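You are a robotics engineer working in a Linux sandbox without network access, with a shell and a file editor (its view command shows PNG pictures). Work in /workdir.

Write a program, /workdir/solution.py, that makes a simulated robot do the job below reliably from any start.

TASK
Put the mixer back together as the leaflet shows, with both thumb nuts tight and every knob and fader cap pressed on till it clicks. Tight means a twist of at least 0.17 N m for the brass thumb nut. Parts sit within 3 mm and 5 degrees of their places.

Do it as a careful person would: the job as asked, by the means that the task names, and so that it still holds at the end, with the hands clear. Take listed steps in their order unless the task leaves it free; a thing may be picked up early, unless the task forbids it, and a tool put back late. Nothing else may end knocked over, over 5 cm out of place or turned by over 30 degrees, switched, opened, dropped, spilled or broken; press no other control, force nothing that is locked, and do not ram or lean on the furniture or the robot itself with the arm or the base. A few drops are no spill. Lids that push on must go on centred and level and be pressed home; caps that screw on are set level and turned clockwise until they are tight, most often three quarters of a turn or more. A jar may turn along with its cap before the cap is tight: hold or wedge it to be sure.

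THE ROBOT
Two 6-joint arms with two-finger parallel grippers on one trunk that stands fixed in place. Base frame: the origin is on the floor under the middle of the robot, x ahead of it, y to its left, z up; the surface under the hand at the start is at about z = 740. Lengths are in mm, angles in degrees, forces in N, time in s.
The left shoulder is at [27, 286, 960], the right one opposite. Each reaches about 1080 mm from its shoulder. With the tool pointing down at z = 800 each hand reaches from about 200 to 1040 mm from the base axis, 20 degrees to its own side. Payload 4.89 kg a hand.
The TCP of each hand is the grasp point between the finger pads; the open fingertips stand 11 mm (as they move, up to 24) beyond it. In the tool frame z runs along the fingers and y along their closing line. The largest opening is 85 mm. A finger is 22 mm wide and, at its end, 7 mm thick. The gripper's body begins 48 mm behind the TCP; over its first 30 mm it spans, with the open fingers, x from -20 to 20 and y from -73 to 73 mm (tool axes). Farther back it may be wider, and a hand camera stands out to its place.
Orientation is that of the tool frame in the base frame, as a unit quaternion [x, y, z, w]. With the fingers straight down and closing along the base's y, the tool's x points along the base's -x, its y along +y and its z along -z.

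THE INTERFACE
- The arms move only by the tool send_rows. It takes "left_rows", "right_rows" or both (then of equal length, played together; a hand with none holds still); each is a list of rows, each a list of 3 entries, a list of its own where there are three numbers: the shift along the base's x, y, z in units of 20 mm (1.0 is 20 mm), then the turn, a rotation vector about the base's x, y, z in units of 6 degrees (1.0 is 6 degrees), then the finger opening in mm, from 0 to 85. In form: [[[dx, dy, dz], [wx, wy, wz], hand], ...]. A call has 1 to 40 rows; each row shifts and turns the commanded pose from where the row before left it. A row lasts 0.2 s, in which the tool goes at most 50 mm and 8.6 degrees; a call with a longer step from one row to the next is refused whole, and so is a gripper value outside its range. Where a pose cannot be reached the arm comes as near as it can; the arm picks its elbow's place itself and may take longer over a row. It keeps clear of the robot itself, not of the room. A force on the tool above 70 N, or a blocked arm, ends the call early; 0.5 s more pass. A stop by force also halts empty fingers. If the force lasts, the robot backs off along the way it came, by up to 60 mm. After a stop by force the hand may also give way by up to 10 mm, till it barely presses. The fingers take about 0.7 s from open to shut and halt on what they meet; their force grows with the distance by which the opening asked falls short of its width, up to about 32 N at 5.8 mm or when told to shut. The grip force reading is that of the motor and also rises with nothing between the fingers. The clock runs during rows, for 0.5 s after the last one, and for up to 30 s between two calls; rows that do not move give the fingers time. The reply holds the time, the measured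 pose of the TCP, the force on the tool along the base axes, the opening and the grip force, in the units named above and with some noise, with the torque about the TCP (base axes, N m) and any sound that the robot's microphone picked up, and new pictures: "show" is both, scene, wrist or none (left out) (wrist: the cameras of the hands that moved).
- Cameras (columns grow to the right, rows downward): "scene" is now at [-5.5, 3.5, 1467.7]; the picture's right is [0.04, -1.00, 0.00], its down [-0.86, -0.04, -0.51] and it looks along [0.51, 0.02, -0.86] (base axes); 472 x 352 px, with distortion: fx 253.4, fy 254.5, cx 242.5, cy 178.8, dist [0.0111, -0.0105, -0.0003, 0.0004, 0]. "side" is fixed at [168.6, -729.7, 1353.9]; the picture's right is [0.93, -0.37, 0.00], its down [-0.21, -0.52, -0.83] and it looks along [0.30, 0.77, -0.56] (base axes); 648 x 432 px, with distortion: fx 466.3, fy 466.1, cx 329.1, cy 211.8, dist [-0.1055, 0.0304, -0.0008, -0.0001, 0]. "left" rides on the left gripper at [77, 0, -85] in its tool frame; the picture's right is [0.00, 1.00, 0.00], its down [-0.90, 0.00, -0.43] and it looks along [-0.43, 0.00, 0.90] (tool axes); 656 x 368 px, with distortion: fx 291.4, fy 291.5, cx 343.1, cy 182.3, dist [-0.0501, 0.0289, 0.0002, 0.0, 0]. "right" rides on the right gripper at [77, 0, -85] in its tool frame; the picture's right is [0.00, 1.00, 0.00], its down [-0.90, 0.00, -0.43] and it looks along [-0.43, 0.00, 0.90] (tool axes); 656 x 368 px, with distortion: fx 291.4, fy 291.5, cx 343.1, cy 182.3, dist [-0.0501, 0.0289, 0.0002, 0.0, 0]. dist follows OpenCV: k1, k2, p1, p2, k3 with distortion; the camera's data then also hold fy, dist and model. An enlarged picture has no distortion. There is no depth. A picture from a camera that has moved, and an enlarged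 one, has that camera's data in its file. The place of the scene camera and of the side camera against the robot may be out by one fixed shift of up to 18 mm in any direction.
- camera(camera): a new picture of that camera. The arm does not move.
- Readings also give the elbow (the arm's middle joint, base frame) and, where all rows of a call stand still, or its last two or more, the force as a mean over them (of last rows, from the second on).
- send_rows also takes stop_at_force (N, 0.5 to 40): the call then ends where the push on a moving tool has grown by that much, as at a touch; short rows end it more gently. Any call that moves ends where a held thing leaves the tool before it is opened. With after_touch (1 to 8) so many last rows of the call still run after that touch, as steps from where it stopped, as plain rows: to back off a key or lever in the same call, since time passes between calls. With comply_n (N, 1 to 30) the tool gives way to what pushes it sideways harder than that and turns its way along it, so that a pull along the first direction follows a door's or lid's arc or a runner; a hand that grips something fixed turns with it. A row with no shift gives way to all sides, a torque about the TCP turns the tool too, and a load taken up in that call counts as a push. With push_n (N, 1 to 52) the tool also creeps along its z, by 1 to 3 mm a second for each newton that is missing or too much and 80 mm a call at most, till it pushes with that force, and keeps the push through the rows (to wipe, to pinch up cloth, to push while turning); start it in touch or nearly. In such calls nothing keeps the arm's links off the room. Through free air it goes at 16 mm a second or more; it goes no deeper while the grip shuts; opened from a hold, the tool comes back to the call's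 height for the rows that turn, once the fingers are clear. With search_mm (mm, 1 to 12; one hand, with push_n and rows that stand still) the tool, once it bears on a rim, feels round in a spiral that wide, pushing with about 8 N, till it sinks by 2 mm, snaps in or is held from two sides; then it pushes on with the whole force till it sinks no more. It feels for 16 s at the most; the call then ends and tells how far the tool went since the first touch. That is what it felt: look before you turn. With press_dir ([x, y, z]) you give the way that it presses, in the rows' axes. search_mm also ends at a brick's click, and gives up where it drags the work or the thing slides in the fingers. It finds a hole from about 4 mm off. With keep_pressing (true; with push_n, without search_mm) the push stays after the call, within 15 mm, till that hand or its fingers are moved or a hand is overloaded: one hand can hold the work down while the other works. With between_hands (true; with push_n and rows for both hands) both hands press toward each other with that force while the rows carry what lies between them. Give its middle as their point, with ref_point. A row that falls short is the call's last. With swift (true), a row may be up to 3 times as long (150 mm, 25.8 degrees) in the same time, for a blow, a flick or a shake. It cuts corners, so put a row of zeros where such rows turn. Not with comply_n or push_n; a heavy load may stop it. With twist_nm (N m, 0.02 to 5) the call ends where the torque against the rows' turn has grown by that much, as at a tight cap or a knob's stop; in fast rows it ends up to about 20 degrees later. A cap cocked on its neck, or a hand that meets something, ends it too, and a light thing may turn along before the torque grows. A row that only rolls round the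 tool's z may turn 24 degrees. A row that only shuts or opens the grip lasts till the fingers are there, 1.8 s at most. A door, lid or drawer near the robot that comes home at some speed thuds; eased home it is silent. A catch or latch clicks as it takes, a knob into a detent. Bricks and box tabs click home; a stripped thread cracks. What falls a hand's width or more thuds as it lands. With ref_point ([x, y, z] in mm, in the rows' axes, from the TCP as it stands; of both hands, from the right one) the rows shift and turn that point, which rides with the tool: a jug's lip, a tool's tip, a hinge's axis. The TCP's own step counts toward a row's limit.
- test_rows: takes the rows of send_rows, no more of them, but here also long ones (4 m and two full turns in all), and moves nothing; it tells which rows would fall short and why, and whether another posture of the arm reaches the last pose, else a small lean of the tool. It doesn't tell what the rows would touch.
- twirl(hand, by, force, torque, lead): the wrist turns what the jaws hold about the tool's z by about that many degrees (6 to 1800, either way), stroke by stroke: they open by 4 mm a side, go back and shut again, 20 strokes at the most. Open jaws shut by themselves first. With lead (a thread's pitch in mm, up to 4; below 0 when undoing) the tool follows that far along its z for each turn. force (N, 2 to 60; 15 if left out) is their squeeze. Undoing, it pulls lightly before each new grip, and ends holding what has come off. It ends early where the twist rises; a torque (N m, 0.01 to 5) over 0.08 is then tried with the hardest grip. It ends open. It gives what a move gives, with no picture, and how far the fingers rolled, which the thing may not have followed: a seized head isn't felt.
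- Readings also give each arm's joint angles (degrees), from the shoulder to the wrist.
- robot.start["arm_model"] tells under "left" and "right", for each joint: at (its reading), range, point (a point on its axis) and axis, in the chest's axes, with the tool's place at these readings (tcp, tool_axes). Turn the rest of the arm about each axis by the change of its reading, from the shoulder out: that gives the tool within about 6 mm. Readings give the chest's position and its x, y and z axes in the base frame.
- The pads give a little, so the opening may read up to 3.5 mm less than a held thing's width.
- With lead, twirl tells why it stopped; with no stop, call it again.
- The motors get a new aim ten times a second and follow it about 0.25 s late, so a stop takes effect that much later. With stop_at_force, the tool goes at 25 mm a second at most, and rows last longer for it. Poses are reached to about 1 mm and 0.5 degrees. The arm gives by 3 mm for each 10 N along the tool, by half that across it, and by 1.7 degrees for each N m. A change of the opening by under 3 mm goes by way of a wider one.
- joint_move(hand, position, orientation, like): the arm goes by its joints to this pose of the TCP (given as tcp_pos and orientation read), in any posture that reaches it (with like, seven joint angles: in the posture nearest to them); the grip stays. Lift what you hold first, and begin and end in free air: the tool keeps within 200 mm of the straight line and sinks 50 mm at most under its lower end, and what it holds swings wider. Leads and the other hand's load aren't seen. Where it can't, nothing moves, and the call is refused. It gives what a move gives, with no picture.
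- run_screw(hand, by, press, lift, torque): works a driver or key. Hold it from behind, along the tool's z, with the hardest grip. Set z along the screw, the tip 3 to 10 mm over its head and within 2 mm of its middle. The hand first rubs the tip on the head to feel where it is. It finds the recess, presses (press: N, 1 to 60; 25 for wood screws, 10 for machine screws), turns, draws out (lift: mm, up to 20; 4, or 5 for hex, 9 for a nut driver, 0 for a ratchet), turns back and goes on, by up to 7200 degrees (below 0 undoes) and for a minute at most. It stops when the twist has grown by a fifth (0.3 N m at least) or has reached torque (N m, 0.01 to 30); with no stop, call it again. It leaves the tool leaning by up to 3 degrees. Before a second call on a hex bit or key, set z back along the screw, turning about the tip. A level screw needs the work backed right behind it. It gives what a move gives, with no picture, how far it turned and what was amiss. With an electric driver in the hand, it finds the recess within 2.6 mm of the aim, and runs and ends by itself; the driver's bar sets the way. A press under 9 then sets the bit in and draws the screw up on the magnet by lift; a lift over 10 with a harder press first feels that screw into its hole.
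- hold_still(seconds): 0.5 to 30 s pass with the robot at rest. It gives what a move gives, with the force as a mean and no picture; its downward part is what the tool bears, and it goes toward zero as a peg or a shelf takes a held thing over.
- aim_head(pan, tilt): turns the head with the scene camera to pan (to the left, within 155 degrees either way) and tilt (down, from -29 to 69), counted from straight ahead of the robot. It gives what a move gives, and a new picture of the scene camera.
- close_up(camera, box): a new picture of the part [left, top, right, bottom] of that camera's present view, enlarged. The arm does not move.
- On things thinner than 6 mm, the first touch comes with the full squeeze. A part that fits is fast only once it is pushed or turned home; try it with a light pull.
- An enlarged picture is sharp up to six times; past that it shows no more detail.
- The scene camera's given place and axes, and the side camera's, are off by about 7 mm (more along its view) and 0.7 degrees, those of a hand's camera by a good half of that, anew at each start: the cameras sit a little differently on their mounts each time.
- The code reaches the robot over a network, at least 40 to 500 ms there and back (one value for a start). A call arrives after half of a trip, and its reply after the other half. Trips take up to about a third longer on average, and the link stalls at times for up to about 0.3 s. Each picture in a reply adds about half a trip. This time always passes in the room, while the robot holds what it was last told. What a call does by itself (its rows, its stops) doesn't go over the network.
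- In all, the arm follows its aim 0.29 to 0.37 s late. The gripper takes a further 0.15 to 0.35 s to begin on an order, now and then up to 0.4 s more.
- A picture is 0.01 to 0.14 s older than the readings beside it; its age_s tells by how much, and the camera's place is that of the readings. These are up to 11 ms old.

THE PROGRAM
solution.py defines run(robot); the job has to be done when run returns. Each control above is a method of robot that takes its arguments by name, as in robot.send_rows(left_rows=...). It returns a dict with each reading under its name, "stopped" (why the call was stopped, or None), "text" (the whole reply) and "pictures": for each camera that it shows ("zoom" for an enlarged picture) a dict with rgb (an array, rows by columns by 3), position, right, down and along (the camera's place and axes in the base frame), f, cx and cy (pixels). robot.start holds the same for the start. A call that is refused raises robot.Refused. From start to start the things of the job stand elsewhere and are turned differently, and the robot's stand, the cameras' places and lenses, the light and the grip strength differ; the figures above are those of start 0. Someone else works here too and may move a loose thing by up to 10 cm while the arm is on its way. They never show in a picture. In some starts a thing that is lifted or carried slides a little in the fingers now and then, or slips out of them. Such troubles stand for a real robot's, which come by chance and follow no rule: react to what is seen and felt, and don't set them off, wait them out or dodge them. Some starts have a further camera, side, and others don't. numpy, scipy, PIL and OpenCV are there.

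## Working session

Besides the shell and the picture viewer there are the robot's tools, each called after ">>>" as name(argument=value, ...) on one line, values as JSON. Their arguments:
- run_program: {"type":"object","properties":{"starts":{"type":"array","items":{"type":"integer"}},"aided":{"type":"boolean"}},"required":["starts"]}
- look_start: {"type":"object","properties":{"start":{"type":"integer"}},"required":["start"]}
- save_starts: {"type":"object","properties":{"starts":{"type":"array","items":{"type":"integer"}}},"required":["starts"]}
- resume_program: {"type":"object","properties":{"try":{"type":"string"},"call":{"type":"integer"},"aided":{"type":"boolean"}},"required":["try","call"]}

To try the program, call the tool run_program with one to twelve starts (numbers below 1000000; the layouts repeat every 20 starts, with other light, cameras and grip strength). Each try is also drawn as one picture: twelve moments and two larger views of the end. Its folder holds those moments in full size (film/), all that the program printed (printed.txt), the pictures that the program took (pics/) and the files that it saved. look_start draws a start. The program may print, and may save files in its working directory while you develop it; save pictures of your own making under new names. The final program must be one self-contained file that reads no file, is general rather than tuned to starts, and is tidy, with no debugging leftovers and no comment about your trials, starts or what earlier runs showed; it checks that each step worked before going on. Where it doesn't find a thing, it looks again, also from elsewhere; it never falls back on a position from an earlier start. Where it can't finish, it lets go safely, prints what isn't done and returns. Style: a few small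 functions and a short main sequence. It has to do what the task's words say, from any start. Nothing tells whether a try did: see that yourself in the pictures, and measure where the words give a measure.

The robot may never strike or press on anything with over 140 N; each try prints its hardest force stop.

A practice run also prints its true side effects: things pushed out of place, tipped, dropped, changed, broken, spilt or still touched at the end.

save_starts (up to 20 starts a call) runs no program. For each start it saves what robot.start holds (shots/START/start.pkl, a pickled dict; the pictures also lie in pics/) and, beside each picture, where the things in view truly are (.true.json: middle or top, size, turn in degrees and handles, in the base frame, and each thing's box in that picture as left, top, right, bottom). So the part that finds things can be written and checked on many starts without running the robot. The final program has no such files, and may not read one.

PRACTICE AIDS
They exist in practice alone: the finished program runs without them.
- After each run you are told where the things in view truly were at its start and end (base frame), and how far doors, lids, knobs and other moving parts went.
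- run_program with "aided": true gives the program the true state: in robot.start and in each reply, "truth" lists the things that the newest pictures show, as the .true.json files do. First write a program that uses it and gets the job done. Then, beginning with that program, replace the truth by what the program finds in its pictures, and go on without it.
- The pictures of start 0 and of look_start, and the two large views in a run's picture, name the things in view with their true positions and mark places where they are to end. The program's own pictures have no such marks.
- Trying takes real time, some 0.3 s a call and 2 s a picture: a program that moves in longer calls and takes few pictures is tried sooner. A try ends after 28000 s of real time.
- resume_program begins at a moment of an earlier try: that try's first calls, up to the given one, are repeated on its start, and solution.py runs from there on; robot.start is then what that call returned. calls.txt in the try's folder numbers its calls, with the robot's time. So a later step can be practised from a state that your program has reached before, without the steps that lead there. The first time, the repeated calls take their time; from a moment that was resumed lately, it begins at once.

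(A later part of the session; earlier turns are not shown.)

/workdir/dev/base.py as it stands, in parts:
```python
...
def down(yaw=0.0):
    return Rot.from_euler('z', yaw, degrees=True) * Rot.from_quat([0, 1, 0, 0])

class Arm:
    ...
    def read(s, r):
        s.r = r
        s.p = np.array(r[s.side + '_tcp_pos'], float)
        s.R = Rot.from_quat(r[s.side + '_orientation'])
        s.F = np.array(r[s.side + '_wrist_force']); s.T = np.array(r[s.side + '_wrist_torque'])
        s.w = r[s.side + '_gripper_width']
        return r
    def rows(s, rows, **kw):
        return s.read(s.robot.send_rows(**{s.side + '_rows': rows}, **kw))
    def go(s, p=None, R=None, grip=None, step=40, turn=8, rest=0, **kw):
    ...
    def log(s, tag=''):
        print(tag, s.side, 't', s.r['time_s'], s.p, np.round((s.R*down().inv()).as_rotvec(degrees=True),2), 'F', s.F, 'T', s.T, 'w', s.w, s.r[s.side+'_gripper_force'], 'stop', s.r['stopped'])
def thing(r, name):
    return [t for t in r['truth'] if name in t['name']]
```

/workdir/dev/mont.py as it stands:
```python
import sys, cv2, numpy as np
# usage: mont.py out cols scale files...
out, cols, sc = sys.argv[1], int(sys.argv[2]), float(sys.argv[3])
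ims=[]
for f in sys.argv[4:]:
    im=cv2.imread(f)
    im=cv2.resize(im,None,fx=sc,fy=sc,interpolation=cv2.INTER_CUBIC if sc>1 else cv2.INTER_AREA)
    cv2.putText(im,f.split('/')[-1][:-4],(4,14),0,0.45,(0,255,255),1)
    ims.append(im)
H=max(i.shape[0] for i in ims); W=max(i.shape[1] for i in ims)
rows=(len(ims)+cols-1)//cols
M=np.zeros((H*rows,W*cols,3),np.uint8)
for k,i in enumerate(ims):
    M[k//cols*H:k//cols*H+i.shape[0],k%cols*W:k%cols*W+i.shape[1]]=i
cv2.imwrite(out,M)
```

View /workdir/pics/a.png

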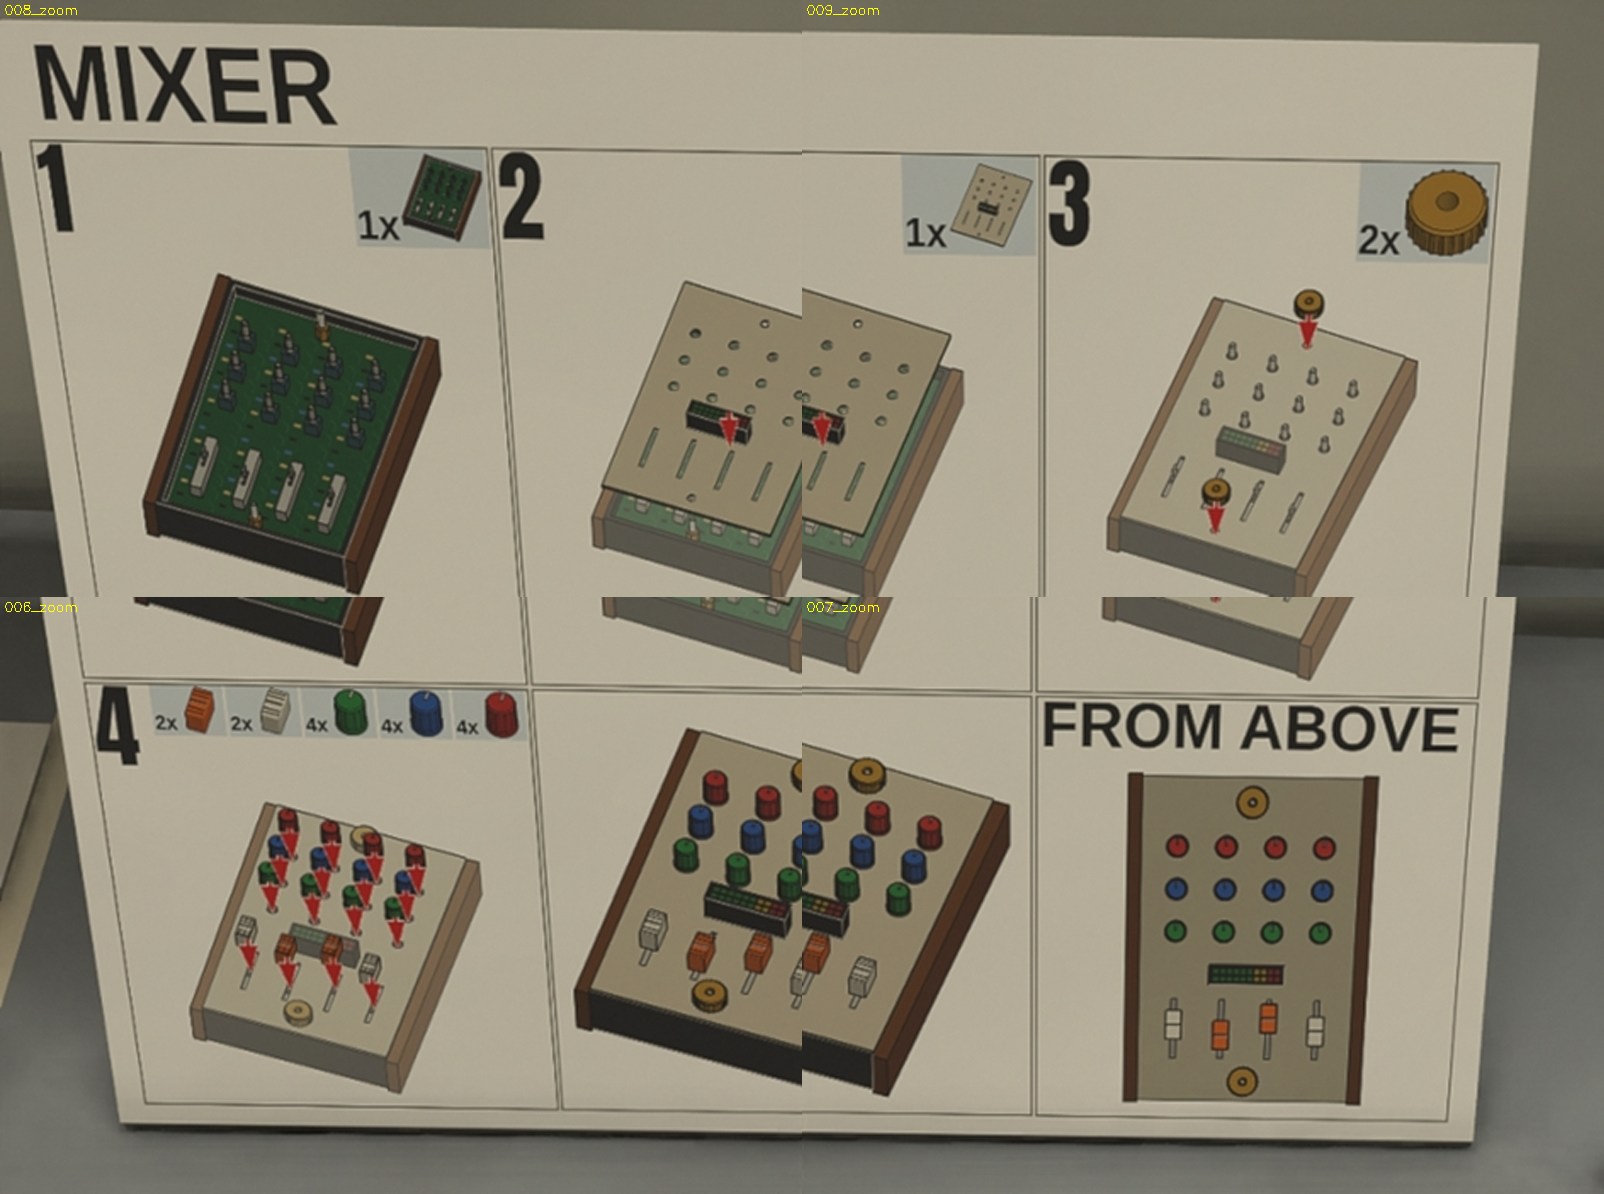

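View /workdir/pics/b.png

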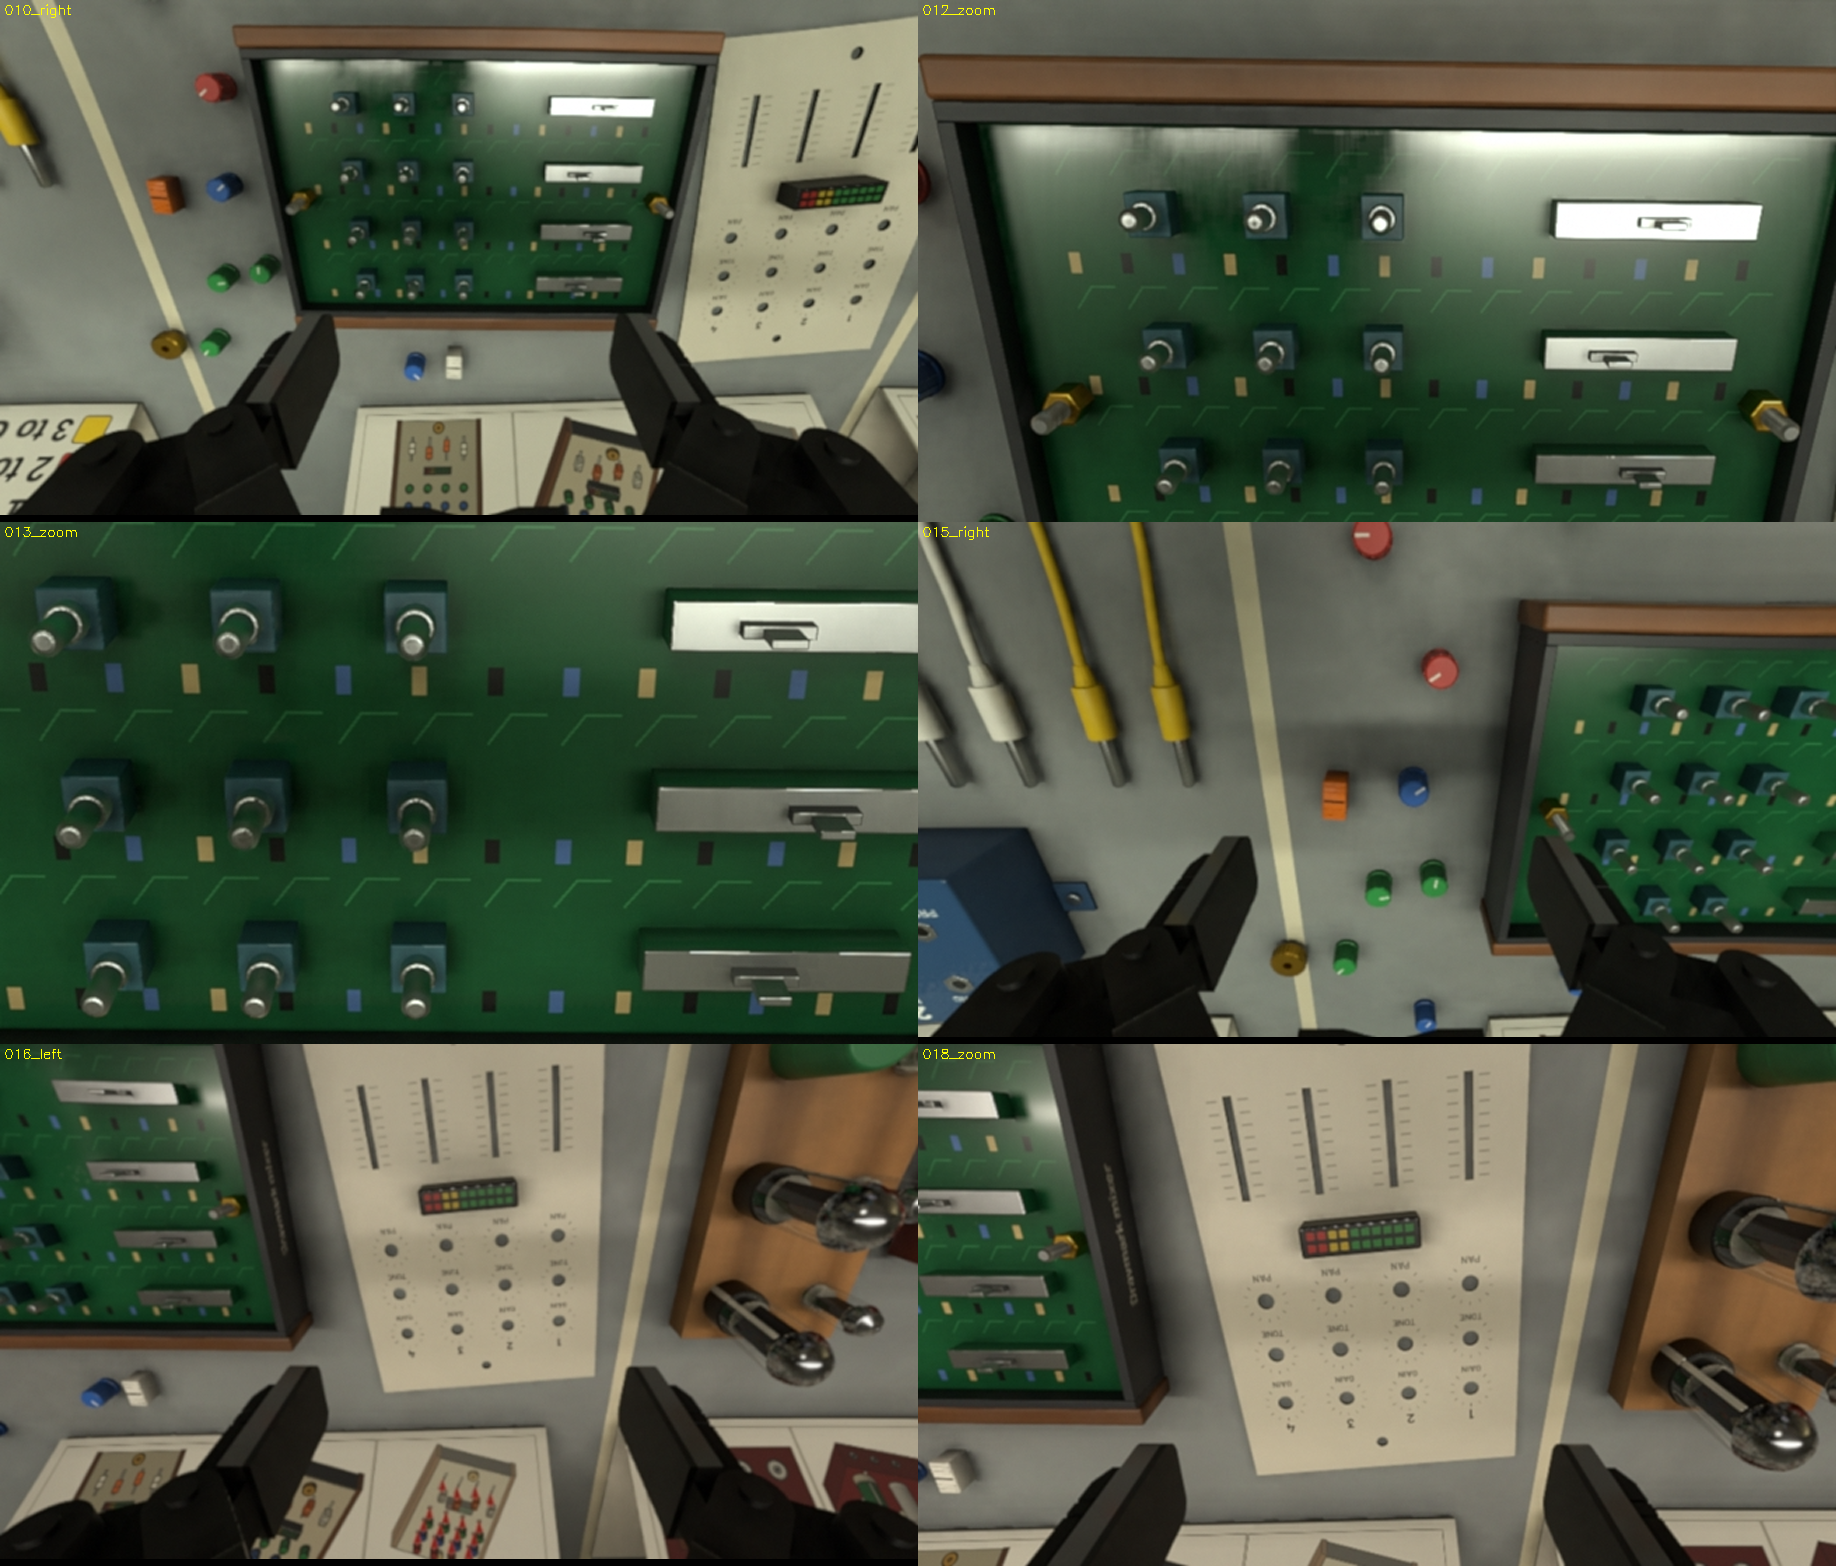

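```bash
cd /workdir; cat >> dev/base.py <<'EOF'
MOUNT_T = np.array([77., 0, -85])
_a = np.radians(25.55)
MOUNT_R = np.array([[0,1,0],[-np.cos(_a),0,-np.sin(_a)],[-np.sin(_a),0,np.cos(_a)]]).T
LENS = dict(f=291.4, cx=343.1, cy=182.3)
def nominal_px(arm, P):
    pic = arm.robot.start['pictures'][arm.side]
    C = arm.p + arm.R.apply(MOUNT_T); M = arm.R.as_matrix() @ MOUNT_R
    q = (np.atleast_2d(P) - C) @ M
    xy = q[:, :2] / q[:, 2:]
    r2 = (xy**2).sum(1, keepdims=True); k = pic['dist']
    return xy * (1 + k[0]*r2 + k[1]*r2*r2) * pic['f'] + [pic['cx'], pic['cy']]
SHOTS = []
def zoom(arm, P, tag='', pad=4):
    uv = nominal_px(arm, P)
    lo = np.maximum(uv.min(0) - pad, 0); hi = np.minimum(uv.max(0) + pad, [656, 368])
    r = arm.robot.close_up(camera=arm.side, box=[int(lo[0]), int(lo[1]), int(hi[0]), int(hi[1])])
    SHOTS.append(dict(tag=tag, side=arm.side, pic=r['pictures']['zoom'], p=arm.p, q=arm.R.as_quat(), w=arm.w))
    return r
def corners(c, yaw, sx, sy, z0, z1):
    R = Rot.from_euler('z', yaw, degrees=True)
    return np.array([R.apply([a*sx/2, b*sy/2, 0]) + [c[0], c[1], z] for a in (-1,1) for b in (-1,1) for z in (z0,z1)])
def view_pose(target, yaw, dist, tilt):
    R = down(yaw) * Rot.from_euler('y', tilt, degrees=True)
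    M = R.as_matrix() @ MOUNT_R
    ray = M @ np.array([0, -0.12, 1]); ray /= np.linalg.norm(ray)
    C = np.array(target) - ray * dist
    return C - R.apply(MOUNT_T), R
def dump():
    pickle.dump(SHOTS, open('shots.pkl', 'wb'))
EOF
cat dev/base.py > solution.py; cat >> solution.py <<'EOF'
def run(robot):
    L, Rr = Arm(robot,'left'), Arm(robot,'right')
    m = thing(robot.start,'open mixer')[0]; pl = thing(robot.start,'faceplate')[0]
    Rr.go([450, -450, 1100]); Rr.log()
    for k in range(3):
        Rr.read(robot.hold_still(seconds=0.5)); Rr.log('hold')
    for k in range(3):
        Rr.go([450, -450, 1100]); Rr.log('again')
    for d in ([1,0,0],[0,1,0],[0,0,1],[-0.5,0,0],[0,-0.5,0],[0,0,-0.5],[0,0,0],[0,0,0],[0,0,-30],[0,0,0]):
        Rr.rows([[list(np.array(d)/20),[0,0,0],85]]); Rr.log(str(d))
    r = robot.test_rows(right_rows=[[list((np.array([217,-263,760])-Rr.p)/20),[0,0,0],85]]); print(r)
    r = robot.test_rows(right_rows=[[list((np.array([1056,-133,760])-Rr.p)/20),[0,0,0],85]]); print(r)
    r = robot.test_rows(right_rows=[[list((np.array([500,0,760])-Rr.p)/20),[0,0,0],85]]); print(r)
    pc = corners(pl['centre'], pl['yaw'], 170, 256, 740, 745)
    for yaw, dist, tilt in [(0,300,0),(45,300,0),(90,290,0),(135,300,0),(90,290,20),(0,380,20),(-90,290,20),(-90,290,0),(-45,330,0)]:
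        p, R = view_pose([pl['centre'][0],pl['centre'][1],742], yaw, dist, tilt)
        L.go(p, R, rest=2); print(np.round(p,1)); L.log()
        zoom(L, pc, 'plate')
    mc = corners(m['centre'], m['yaw'], 192, 260, 770, 800)
    for yaw, dist, tilt in [(-45,300,0),(-90,300,0),(0,280,0),(0,260,20),(45,300,0),(90,300,0),(180,300,20)]:
        p, R = view_pose([m['centre'][0],m['centre'][1],785], yaw, dist, tilt)
        L.go(p, R, rest=2); print(np.round(p,1)); L.log()
        zoom(L, mc, 'mixer')
    dump()
EOF
```

```text
(no output)
```

>>> run_program(starts=[0], aided=true)

```text
start 0: the program ran to its end; ended at 84 s after 52 calls; force stops 0; side effects: none; picture: runs/004_start0/film.png
truly, at the start (base frame, mm): open mixer middle [424.0, 18.0, 770.0], turned 179.0 degrees; mixer faceplate middle [450.0, 265.0, 751.0], turned -85.0 degrees; brass thumb nut middle [677.0, -229.0, 747.0], turned -30.0 degrees; brass thumb nut middle [561.0, -244.0, 747.0], turned -92.0 degrees; red mixer knob middle [267.0, 102.0, 749.0], turned -161.0 degrees; red mixer knob middle [303.0, -179.0, 749.0], turned -179.0 degrees; red mixer knob middle [222.0, -153.0, 749.0], turned 157.0 degrees; red mixer knob middle [359.0, -147.0, 749.0], turned -145.0 degrees; blue mixer knob middle [625.0, -146.0, 749.0], turned 62.0 degrees; blue mixer knob middle [217.0, -263.0, 749.0], turned 10.0 degrees; blue mixer knob middle [583.0, -36.0, 749.0], turned -50.0 degrees; blue mixer knob middle [424.0, -159.0, 749.0], turned 38.0 degrees; green mixer knob middle [281.0, -92.0, 749.0], turned 104.0 degrees; green mixer knob middle [559.0, -204.0, 749.0], turned -134.0 degrees; green mixer knob middle [488.0, -145.0, 749.0], turned 84.0 degrees; green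 mixer knob middle [496.0, -180.0, 749.0], turned 11.0 degrees
truly, at the end (base frame, mm): open mixer middle [424.0, 18.0, 770.0], turned 179.0 degrees; mixer faceplate middle [450.0, 265.0, 751.0], turned -85.0 degrees; brass thumb nut middle [677.0, -229.0, 747.0], turned -30.0 degrees; brass thumb nut middle [561.0, -244.0, 747.0], turned -92.0 degrees; red mixer knob middle [267.0, 102.0, 749.0], turned -161.0 degrees; red mixer knob middle [303.0, -179.0, 749.0], turned -179.0 degrees; red mixer knob middle [222.0, -153.0, 749.0], turned 157.0 degrees; red mixer knob middle [359.0, -147.0, 749.0], turned -145.0 degrees; blue mixer knob middle [625.0, -146.0, 749.0], turned 62.0 degrees; blue mixer knob middle [217.0, -263.0, 749.0], turned 10.0 degrees; blue mixer knob middle [583.0, -36.0, 749.0], turned -50.0 degrees; blue mixer knob middle [424.0, -159.0, 749.0], turned 38.0 degrees; green mixer knob middle [281.0, -92.0, 749.0], turned 104.0 degrees; green mixer knob middle [559.0, -204.0, 749.0], turned -134.0 degrees; green mixer knob middle [488.0, -145.0, 749.0], turned 84.0 degrees; green mixer knob middle [496.0, -180.0, 749.0], turned 11.0 degrees
: [740.0, 758.0]}, {'name': 'green mixer knob', 'centre': [488.0, -145.0, 749.0], 'size': [17.0, 17.0, 18.0], 'yaw': 84.0, 'tilt': 0, 'foot_top_z': [740.0, 758.0]}, {'name': 'green mixer knob', 'centre': [496.0, -180.0, 749.0], 'size': [17.0, 17.0, 18.0], 'yaw': 11.0, 'tilt': 0, 'foot_top_z': [740.0, 758.0]}], 'pictures': {}}
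[430.8 265.  941.2]
 left t 28.4 [430.4 264.4 940.2] [0. 0. 0.] F [0.4 0.2 0.1] T [ 0.02 -0.01 -0.01] w 85.4 0.1 stop None
[436.4 251.4 941.2]
 left t 31.9 [436.5 251.5 942.8] [ 0.12  0.   45.03] F [-0.7 -0.1  0.2] T [ 0.01 -0.03  0.04] w 85.4 0.1 stop None
[450.  249.  931.7]
 left t 35.3 [449.4 249.1 930. ] [ 0.13 -0.25 90.  ] F [0.1 0.1 0.7] T [ 0.03 -0.01 -0.02] w 85.4 0.1 stop None
[463.6 251.4 941.2]
 left t 38.7 [464.8 252.  941.8] [ -0.15  -0.   134.97] F [-0.5 -0.1  0.4] T [0.03 0.02 0.02] w 85.4 0.0 stop None
[450.  314.8 925.7]
 left t 42.4 [449.5 315.1 926.1] [-15.72  15.98  89.23] F [-0.3  0.1  0.5] T [ 0.    0.01 -0.02] w 85.4 0.0 stop None
[ 501.9  265.  1015.7]
 left t 46.9 [ 501.8  264.6 1016.3] [-0.12 19.92 -0.46] F [ 0.2 -0.7  0.2] T [ 0.01  0.   -0.01] w 85.4 0.0 stop None
[450.  215.2 925.7]
 left t 51.6 [450.3 215.6 925.7] [ 15.84  15.45 -88.76] F [0.3 0.3 0.3] T [-0.03  0.   -0.08] w 85.4 0.1 stop None
[450.  281.  931.7]
 left t 54.6 [451.6 280.1 931.8] [ -0.13   0.   -90.16] F [ 0.6  0.6 -0.3] T [ 0.    0.01 -0.02] w 85.4 0.1 stop None
[429.6 285.4 969.6]
 left t 58.0 [427.9 286.1 969.2] [ -0.35   0.24 -44.92] F [-0.1 -0.3  0.2] T [-0.02  0.01 -0.05] w 85.4 0.0 stop None
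[410.4  31.6 984.2]
 left t 61.7 [410.5  31.6 984.3] [  0.35   0.12 -44.92] F [ 0.5 -0.4  0. ] T [ 0.01  0.02 -0.01] w 85.4 0.1 stop None
[424.   37.2 984.2]
 left t 65.1 [424.   36.2 984.4] [ -0.13   0.   -89.92] F [-0.1 -0.5  0.3] T [-0.02 -0.04  0.02] w 85.4 0.0 stop None
[411.2  18.  965.2]
 left t 69.7 [411.9  18.7 965. ] [ 0.11  0.   -0.23] F [ 0.1 -0.5  0.7] T [ 0.01 -0.01 -0.01] w 85.4 0.0 stop None
[473.2  18.  938.7]
 left t 72.6 [472.6  18.2 939.3] [-0.12 19.81  0.12] F [0. 0. 0.] T [ 0.01 -0.02 -0.02] w 85.4 0.1 stop None
[410.4   4.4 984.2]
 left t 76.2 [409.9   4.2 984.7] [-0.24  0.24 45.18] F [-0.2  0.6 -0.1] T [-0.02 -0.04 -0.02] w 85.4 0.1 stop None
[424.   -1.2 984.2]
 left t 79.7 [ 4.244e+02 -5.000e-01  9.842e+02] [ 0.38  0.13 89.59] F [-0.6 -0.8 -0.4] T [0.   0.03 0.03] w 85.4 0.2 stop None
[373.9  18.  978.7]
 left t 83.0 [397.2  10.5 980. ] [-14.51   0.3  137.66] F [0.8 0.1 0. ] T [-0.02 -0.01  0.02] w 85.4 0.1 stop None
```

```bash
cd /workdir/runs/004_start0; cut -c1-420 printed.txt | head -22; ls; python3 /workdir/dev/mont.py /workdir/pics/a.png 3 1 pics/*zoom.png
```

```text
 right t 2.4 [ 450.3 -450.9 1101.9] [ 0.23 -0.11  0.  ] F [-0.5 -0.8 -0.1] T [ 0.07  0.02 -0.01] w 85.1 0.1 stop None
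hold right t 3.8 [ 450.5 -450.9 1101.8] [0. 0. 0.] F [0.4 0.5 0.3] T [-0.03  0.   -0.04] w 85.1 0.0 stop None
hold right t 5.3 [ 450.5 -450.9 1101.8] [0. 0. 0.] F [-0.4 -0.5 -0.8] T [ 0.02  0.03 -0.03] w 85.1 0.0 stop None
hold right t 6.8 [ 450.5 -450.9 1101.8] [0. 0. 0.] F [ 0.3 -0.5  0. ] T [-0.03 -0.02  0.  ] w 85.1 0.0 stop None
again right t 8.1 [ 450.6 -449.8 1099.9] [0. 0. 0.] F [-0.2  0.1 -0.3] T [ 0.03 -0.02 -0.03] w 85.1 0.1 stop None
again right t 9.5 [ 449.4 -449.2 1098.9] [0. 0. 0.] F [ 0.1  0.6 -0.2] T [-0.03  0.02 -0.03] w 85.1 0.0 stop None
again right t 10.8 [ 449.4 -450.3 1100.2] [0. 0. 0.] F [ 1.  -0.1  0.3] T [0.02 0.   0.01] w 85.1 0.0 stop None
[1, 0, 0] right t 12.1 [ 451.1 -450.3 1100.3] [0. 0. 0.] F [-0.2  0.   0. ] T [ 0.02  0.04 -0.01] w 85.1 0.1 stop None
[0, 1, 0] right t 13.5 [ 450.8 -449.2 1099.3] [0. 0. 0.] F [ 1.   0.5 -0.3] T [-0.04 -0.02 -0.03] w 85.1 0.1 stop None
[0, 0, 1] right t 14.9 [ 449.9 -449.2 1100.5] [0. 0. 0.] F [-0.3 -0.1  0.5] T [-0.01 -0.01  0.  ] w 85.1 0.1 stop None
[-0.5, 0, 0] right t 16.2 [ 449.9 -449.2 1100.4] [0. 0. 0.] F [-0.1  0.  -0.1] T [0.03 0.01 0.  ] w 85.1 0.1 stop None
[0, -0.5, 0] right t 17.6 [ 449.9 -449.2 1100.4] [0. 0. 0.] F [-0.3 -0.1  0. ] T [ 0.02 -0.01  0.  ] w 85.1 0.1 stop None
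[0, 0, -0.5] right t 18.9 [ 450.  -449.3 1099.4] [0. 0. 0.] F [-0.8  0.1  0.4] T [-0.01 -0.02  0.  ] w 85.1 0.0 stop None
[0, 0, 0] right t 20.3 [ 450.  -449.3 1099.4] [0. 0. 0.] F [ 0.2 -0.1 -0.3] T [-0.02 -0.05  0.  ] w 85.1 0.1 stop None
[0, 0, 0] right t 21.6 [ 450.  -449.3 1099.4] [0. 0. 0.] F [-0.5  0.9 -0.3] T [ 0.03  0.03 -0.05] w 85.1 0.0 stop None
[0, 0, -30] right t 22.9 [ 449.3 -451.2 1069.9] [0. 0. 0.] F [ 0.6 -0.1  0. ] T [ 0.03 -0.01  0.02] w 85.1 0.1 stop None
[0, 0, 0] right t 24.2 [ 449.2 -451.2 1070. ] [0. 0. 0.] F [ 0.1 -0.2 -0.4] T [ 0.   -0.01 -0.02] w 85.1 0.2 stop None
{'stopped': None, 'text': "right hand would fall short: row 1 (row 1: the arm would meet the robot's body; short by 105.0 mm and 0.0 degrees; another posture of the arm reaches the last pose)", 'right hand would fall short': "row 1 (row 1: the arm would meet the robot's body; short by 105.0 mm and 0.0 degrees; another posture of the arm reaches the last pose)", 'truth': [{'name': 'open mixer', 'centre': [424.0, 18.0,
{'stopped': None, 'text': 'right hand would fall short: row 1 (row 1: joint 3 at its end (1 is at the shoulder); short by 131.0 mm and 0.0 degrees; no clear posture reaches the last pose from here)', 'right hand would fall short': 'row 1 (row 1: joint 3 at its end (1 is at the shoulder); short by 131.0 mm and 0.0 degrees; no clear posture reaches the last pose from here)', 'truth': [{'name': 'open mixer', 'centre': [
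{'stopped': None, 'text': 'every row is in reach', 'every row is in reach': '', 'truth': [{'name': 'open mixer', 'centre': [424.0, 18.0, 770.0], 'size': [192.0, 260.0, 60.0], 'yaw': 179.0, 'tilt': 0, 'foot_top_z': [740.0, 800.0]}, {'name': 'mixer faceplate', 'centre': [450.0, 265.0, 751.0], 'size': [170.0, 256.0, 23.0], 'yaw': -85.0, 'tilt': 0, 'foot_top_z': [740.0, 763.0]}, {'name': 'brass thumb nut', 'centre': [677
[430.8 265.  941.2]
 left t 28.4 [430.4 264.4 940.2] [0. 0. 0.] F [0.4 0.2 0.1] T [ 0.02 -0.01 -0.01] w 85.4 0.1 stop None
calls.txt
film
film.png
pics
printed.txt
shots.pkl
solution.py
```

View /workdir/pics/a.png

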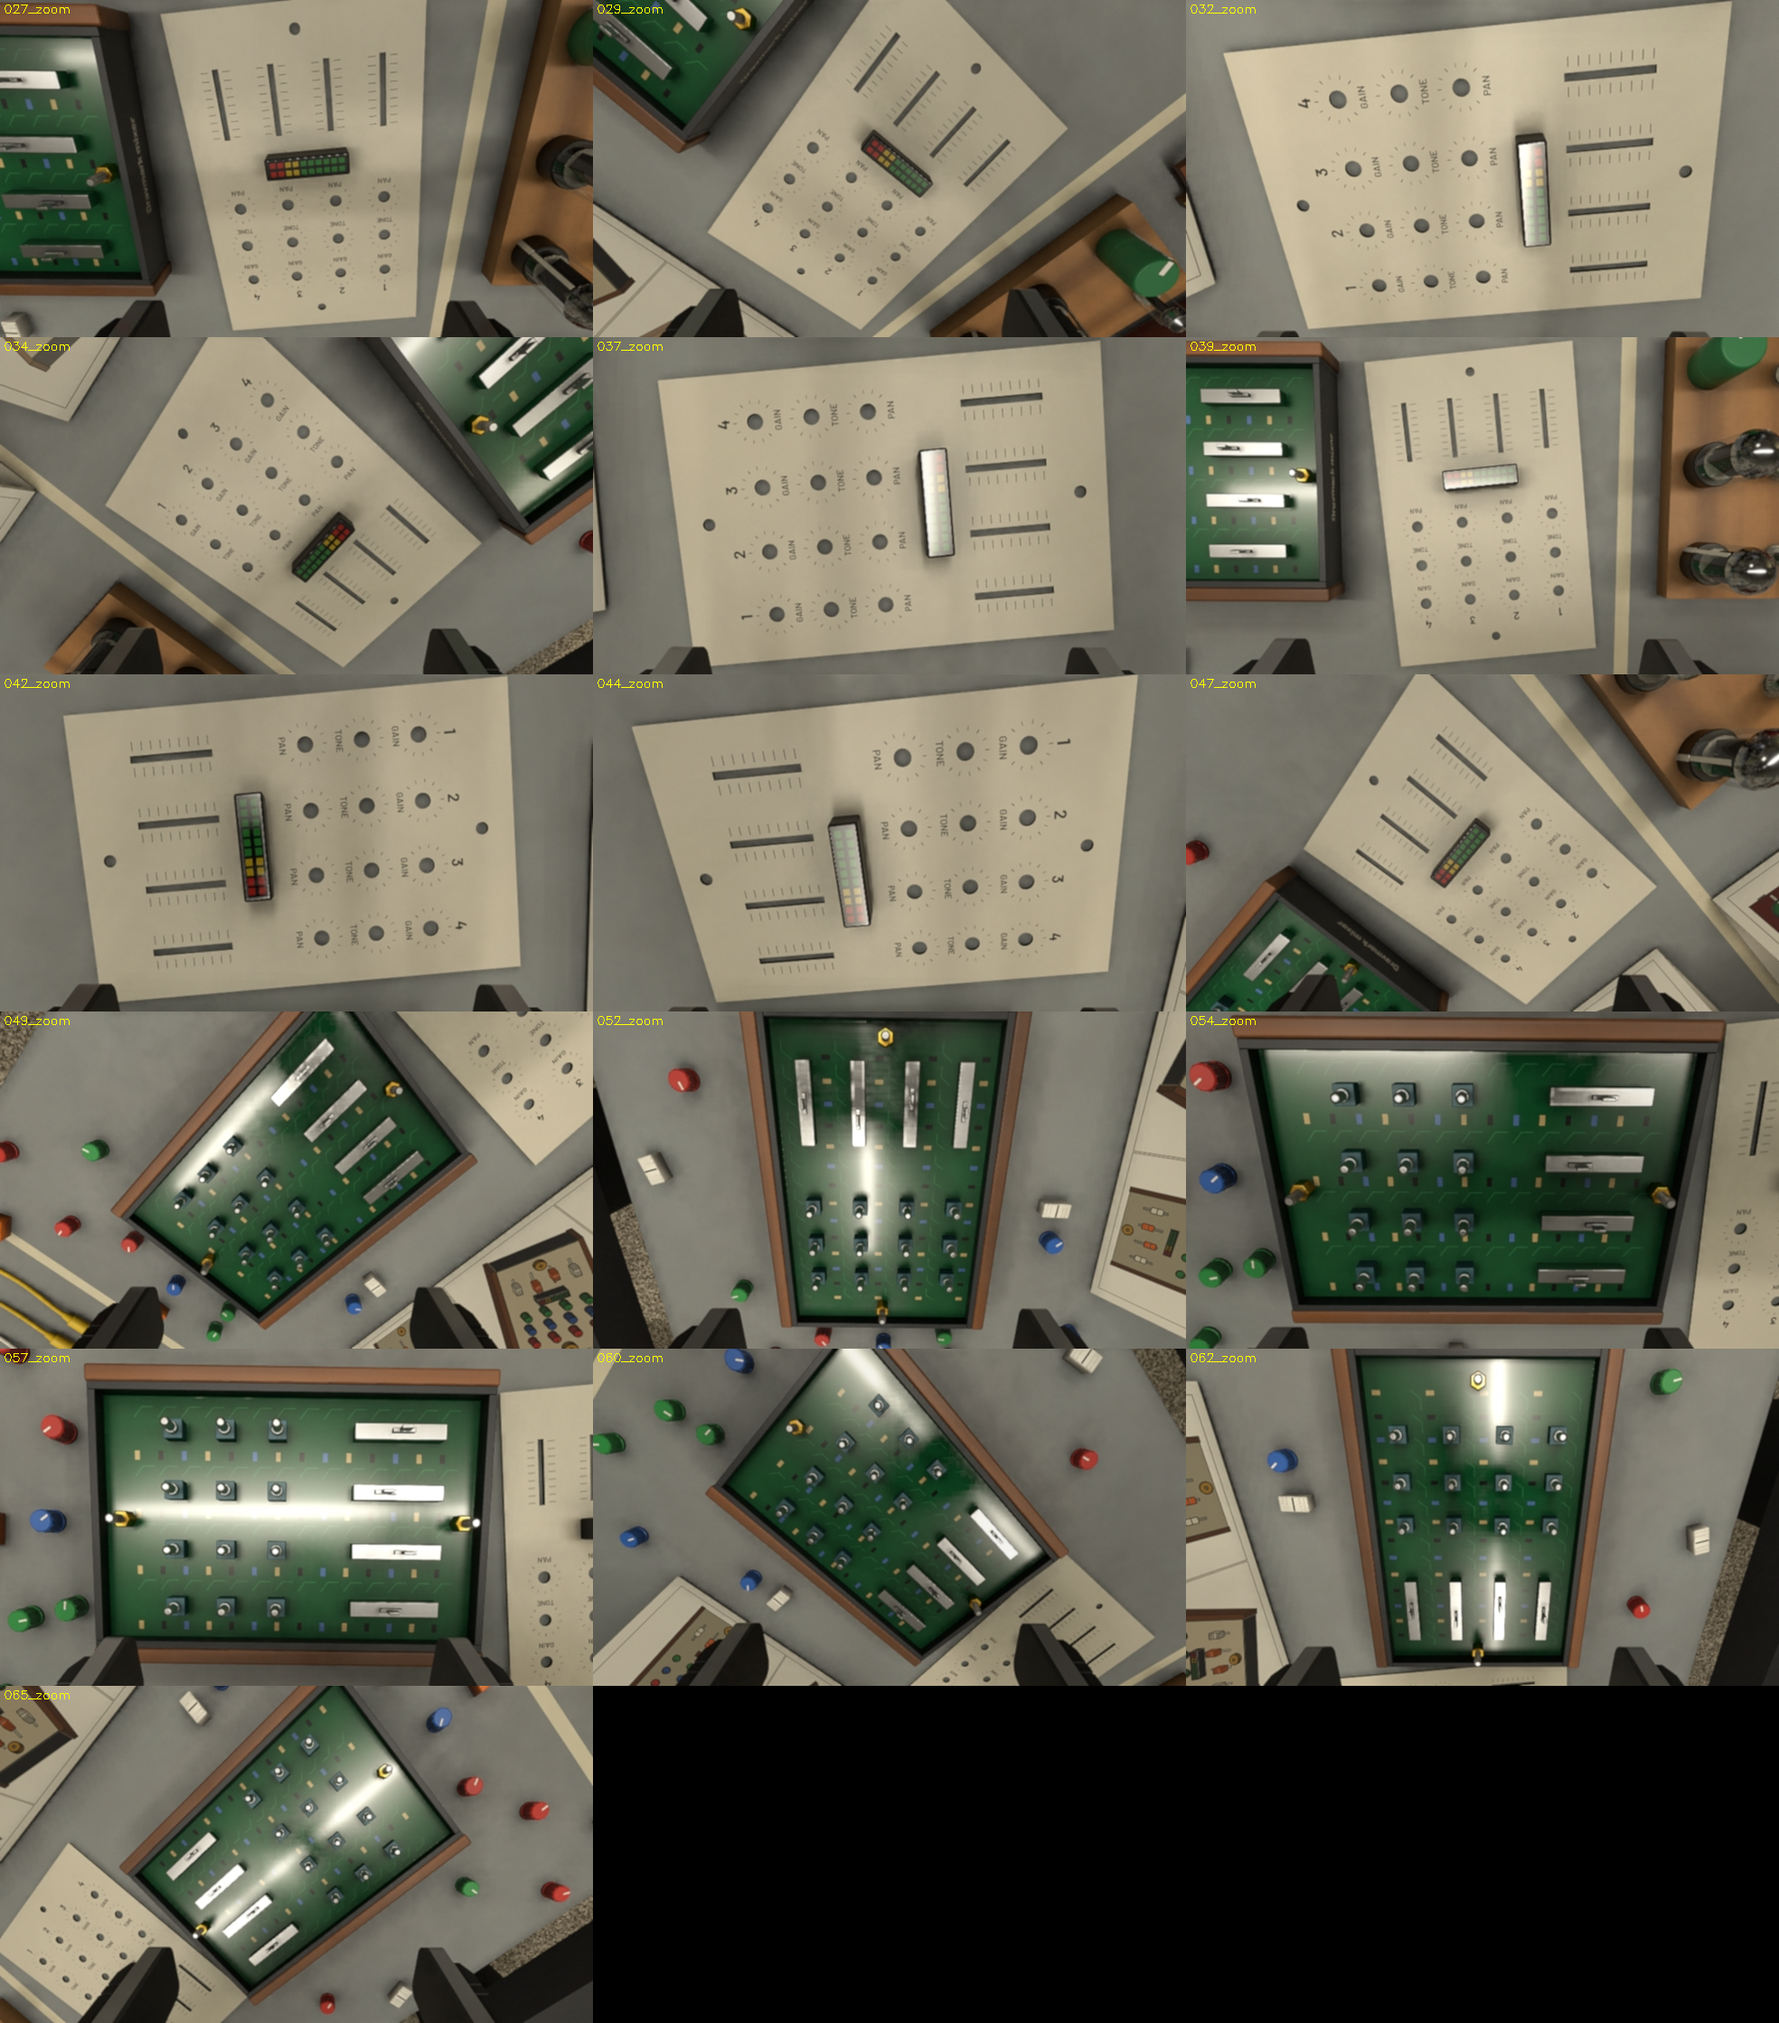

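```bash
cd /workdir; cat > dev/ba1.py <<'EOF'
import numpy as np, cv2, pickle
from scipy.spatial.transform import Rotation as Rot
from scipy.optimize import least_squares
S=pickle.load(open('runs/004_start0/shots.pkl','rb'))
class Cam:
    def __init__(s,pic,cal=np.zeros(7)):
        M=np.array([pic['right'],pic['down'],pic['along']]).T
        M=Rot.from_matrix(M).as_matrix()
        s.C=pic['position']+M@cal[:3]; s.M=M@Rot.from_rotvec(np.radians(cal[3:6])).as_matrix()
        s.f=pic['f']*(1+cal[6]/100); s.c=np.array([pic['cx'],pic['cy']]); s.rgb=pic['rgb']
    def px(s,P):
        q=(np.asarray(P)-s.C)@s.M
        return q[...,:2]/q[...,2:]*s.f+s.c
    def at(s,uv,z):
        xy=(np.asarray(uv,float)-s.c)/s.f
        d=np.concatenate([xy,np.ones(xy.shape[:-1]+(1,))],-1)@s.M.T
        return s.C+d*((z-s.C[2])/d[...,2:])
def ortho(cam,c,yaw,sx,sy,z,res):
    xs=np.arange(-sx/2,sx/2+1e-6,res); ys=np.arange(-sy/2,sy/2+1e-6,res)
    X,Y=np.meshgrid(xs,ys); a=np.radians(yaw)
    P=np.stack([c[0]+np.cos(a)*X-np.sin(a)*Y,c[1]+np.sin(a)*X+np.cos(a)*Y,np.full_like(X,z)],-1)
    uv=cam.px(P).astype(np.float32)
    return cv2.remap(cam.rgb,uv[...,0],uv[...,1],cv2.INTER_CUBIC),P
if __name__=='__main__':
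    obs=[]
    for k,s in enumerate(S):
        if s['tag']!='plate': continue
        cam=Cam(s['pic'])
        im,P=ortho(cam,[450,265],-85,190,276,743,0.25)
        g=im.astype(np.float32).mean(2)
        bg=cv2.morphologyEx(cv2.GaussianBlur(g,(0,0),3),cv2.MORPH_CLOSE,np.ones((61,61)))
        d=1-g/np.maximum(bg,1)
        n,lab,st,ce=cv2.connectedComponentsWithStats((d>0.2).astype(np.uint8))
        for i in range(1,n):
            if 500<st[i,4]<1300 and abs(st[i,2]-st[i,3])<6 and st[i,4]>0.7*st[i,2]*st[i,3]:
                loc=ce[i]*0.25-[95,138]
                a=np.radians(-85); W=np.array([450+np.cos(a)*loc[0]-np.sin(a)*loc[1],265+np.sin(a)*loc[0]+np.cos(a)*loc[1],743])
                obs.append((k,loc,cam.px(W),np.sqrt(st[i,4]/np.pi)*0.5))
    ref=[o[1] for o in obs if o[0]==6]
    print(np.round(ref,1), np.round([o[3] for o in obs if o[0]==6],1))
    ref=np.array(ref)
    O=[(o[0],np.argmin(np.linalg.norm(ref-o[1],axis=1)),o[2]) for o in obs if np.linalg.norm(ref-o[1],axis=1).min()<12]
    a=np.radians(-85); R2=np.array([[np.cos(a),-np.sin(a)],[np.sin(a),np.cos(a)]])
    for usef in (0,1):
        def res(x):
            cal=x[:7].copy(); cal[6]*=usef; z=x[7]; W=np.c_[x[8:].reshape(-1,2),np.full(len(ref),z)]
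            cams={k:Cam(S[k]['pic'],cal) for k in set(o[0] for o in O)}
            return np.concatenate([cams[k].px(W[j])-uv for k,j,uv in O])
        x0=np.r_[np.zeros(7),743,(ref@R2.T+[450,265]).ravel()]
        r=least_squares(res,x0,loss='soft_l1',f_scale=0.5)
        cov=np.linalg.pinv(r.jac.T@r.jac)*np.mean(r.fun**2)
        print('cal',np.round(r.x[:8],3),'sd',np.round(np.sqrt(np.diag(cov))[:8],3),'rms',np.sqrt(np.mean(r.fun**2)))
        print(np.round((r.x[8:].reshape(-1,2)-[450,265])@R2,2))
        f=r.fun.reshape(-1,2)
        for k in sorted(set(o[0] for o in O)):
            m=np.array([o[0]==k for o in O]); print(k,m.sum(),f[m].mean(0).round(2),f[m].std(0).round(2))
EOF
python3 dev/ba1.py
```

```text
[[  -3.8 -114.9]
 [ -62.     7. ]
 [ -23.6    7.2]
 [  14.7    7.4]
 [  53.1    7.6]
 [ -62.2   40.3]
 [ -23.9   40.5]
 [  14.5   40.7]
 [  52.9   41. ]
 [ -62.4   73.6]
 [ -24.    73.8]
 [  14.3   74. ]
 [  52.7   74.2]
 [  -5.   108.2]] [7.6 9.5 9.6 9.6 9.5 9.6 9.6 9.5 9.5 9.5 9.5 9.5 9.6 7.6]
cal [ 1.32200e+00  1.86200e+00  1.76600e+00 -8.90000e-02  3.74000e-01
 -7.69000e-01 -6.97800e+00  7.42836e+02] sd [0.112 0.116 0.57  0.02  0.029 0.116 0.    0.055] rms 0.15934137393418796
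[[   0.67 -111.73]
 [ -59.04    8.66]
 [ -20.86    9.41]
 [  17.32   10.15]
 [  55.51   10.9 ]
 [ -59.71   41.82]
 [ -21.54   42.56]
 [  16.64   43.32]
 [  54.84   44.08]
 [ -60.38   74.98]
 [ -22.2    75.74]
 [  15.97   76.49]
 [  54.17   77.24]
 [  -3.8   110.27]]
0 14 [0.31 0.19] [0.04 0.11]
1 14 [0.12 0.21] [0.03 0.06]
2 14 [-0.12 -0.11] [0.07 0.11]
3 14 [-0.03 -0.19] [0.07 0.1 ]
4 14 [ 0.1  -0.01] [0.07 0.05]
5 14 [ 0.06 -0.03] [0.04 0.04]
6 14 [0.02 0.03] [0.07 0.05]
7 14 [-0.15  0.03] [0.12 0.08]
8 14 [-0.25 -0.07] [0.06 0.05]
cal [ 1.30500e+00  1.83500e+00  1.71800e+00 -8.40000e-02  3.78000e-01
 -7.78000e-01  1.59000e-01  7.42822e+02] sd [0.113 0.121 0.574 0.021 0.029 0.117 0.203 0.058] rms 0.1591884963596876
[[   0.69 -111.58]
 [ -58.96    8.64]
 [ -20.84    9.4 ]
 [  17.29   10.15]
 [  55.43   10.9 ]
 [ -59.64   41.75]
 [ -21.52   42.5 ]
 [  16.61   43.26]
 [  54.76   44.03]
 [ -60.32   74.87]
 [ -22.19   75.63]
 [  15.94   76.4 ]
 [  54.08   77.15]
 [  -3.82  110.12]]
0 14 [0.31 0.19] [0.04 0.11]
1 14 [0.12 0.21] [0.04 0.06]
2 14 [-0.12 -0.12] [0.07 0.1 ]
3 14 [-0.02 -0.19] [0.07 0.1 ]
4 14 [ 0.1 -0. ] [0.07 0.05]
5 14 [ 0.06 -0.03] [0.04 0.04]
6 14 [0.02 0.04] [0.07 0.05]
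7 14 [-0.15  0.03] [0.12 0.08]
8 14 [-0.24 -0.07] [0.06 0.05]
```

```bash
cd /workdir; cat dev/base.py > solution.py; cat >> solution.py <<'EOF'
def run(robot):
    L, Rr = Arm(robot,'left'), Arm(robot,'right')
    m = thing(robot.start,'open mixer')[0]; pl = thing(robot.start,'faceplate')[0]
    Rr.go([450, -450, 1100]); Rr.log()
    pc = corners(pl['centre'], pl['yaw'], 130, 236, 740, 745)
    c = np.array([pl['centre'][0],pl['centre'][1],742])
    for A in (L, Rr):
        for yaw, dist, tilt, off in [(0,330,0,(0,-170,0)),(0,330,0,(0,170,0)),(0,330,0,(0,0,0)),(90,290,0,(-130,0,0)),(90,290,0,(130,0,0)),(90,250,0,(0,0,0)),(90,400,0,(0,0,0)),(-90,290,0,(130,0,0)),(-90,290,0,(-130,0,0)),(-90,250,0,(0,0,0)),(-90,290,20,(0,0,0)),(0,330,20,(0,0,0))]:
            if A is Rr and off[1]>100: continue
            p, R = view_pose(c+off, yaw, dist, tilt)
            if abs((R*A.R.inv()).magnitude())>2.5: A.go(p, down(0))
            A.go(p, R, rest=2); print(np.round(p,1)); A.log()
            zoom(A, pc, 'plate')
        A.go([400, 550 if A is L else -450, 1100], down(0))
    dump()
EOF
```

```text
(no output)
```

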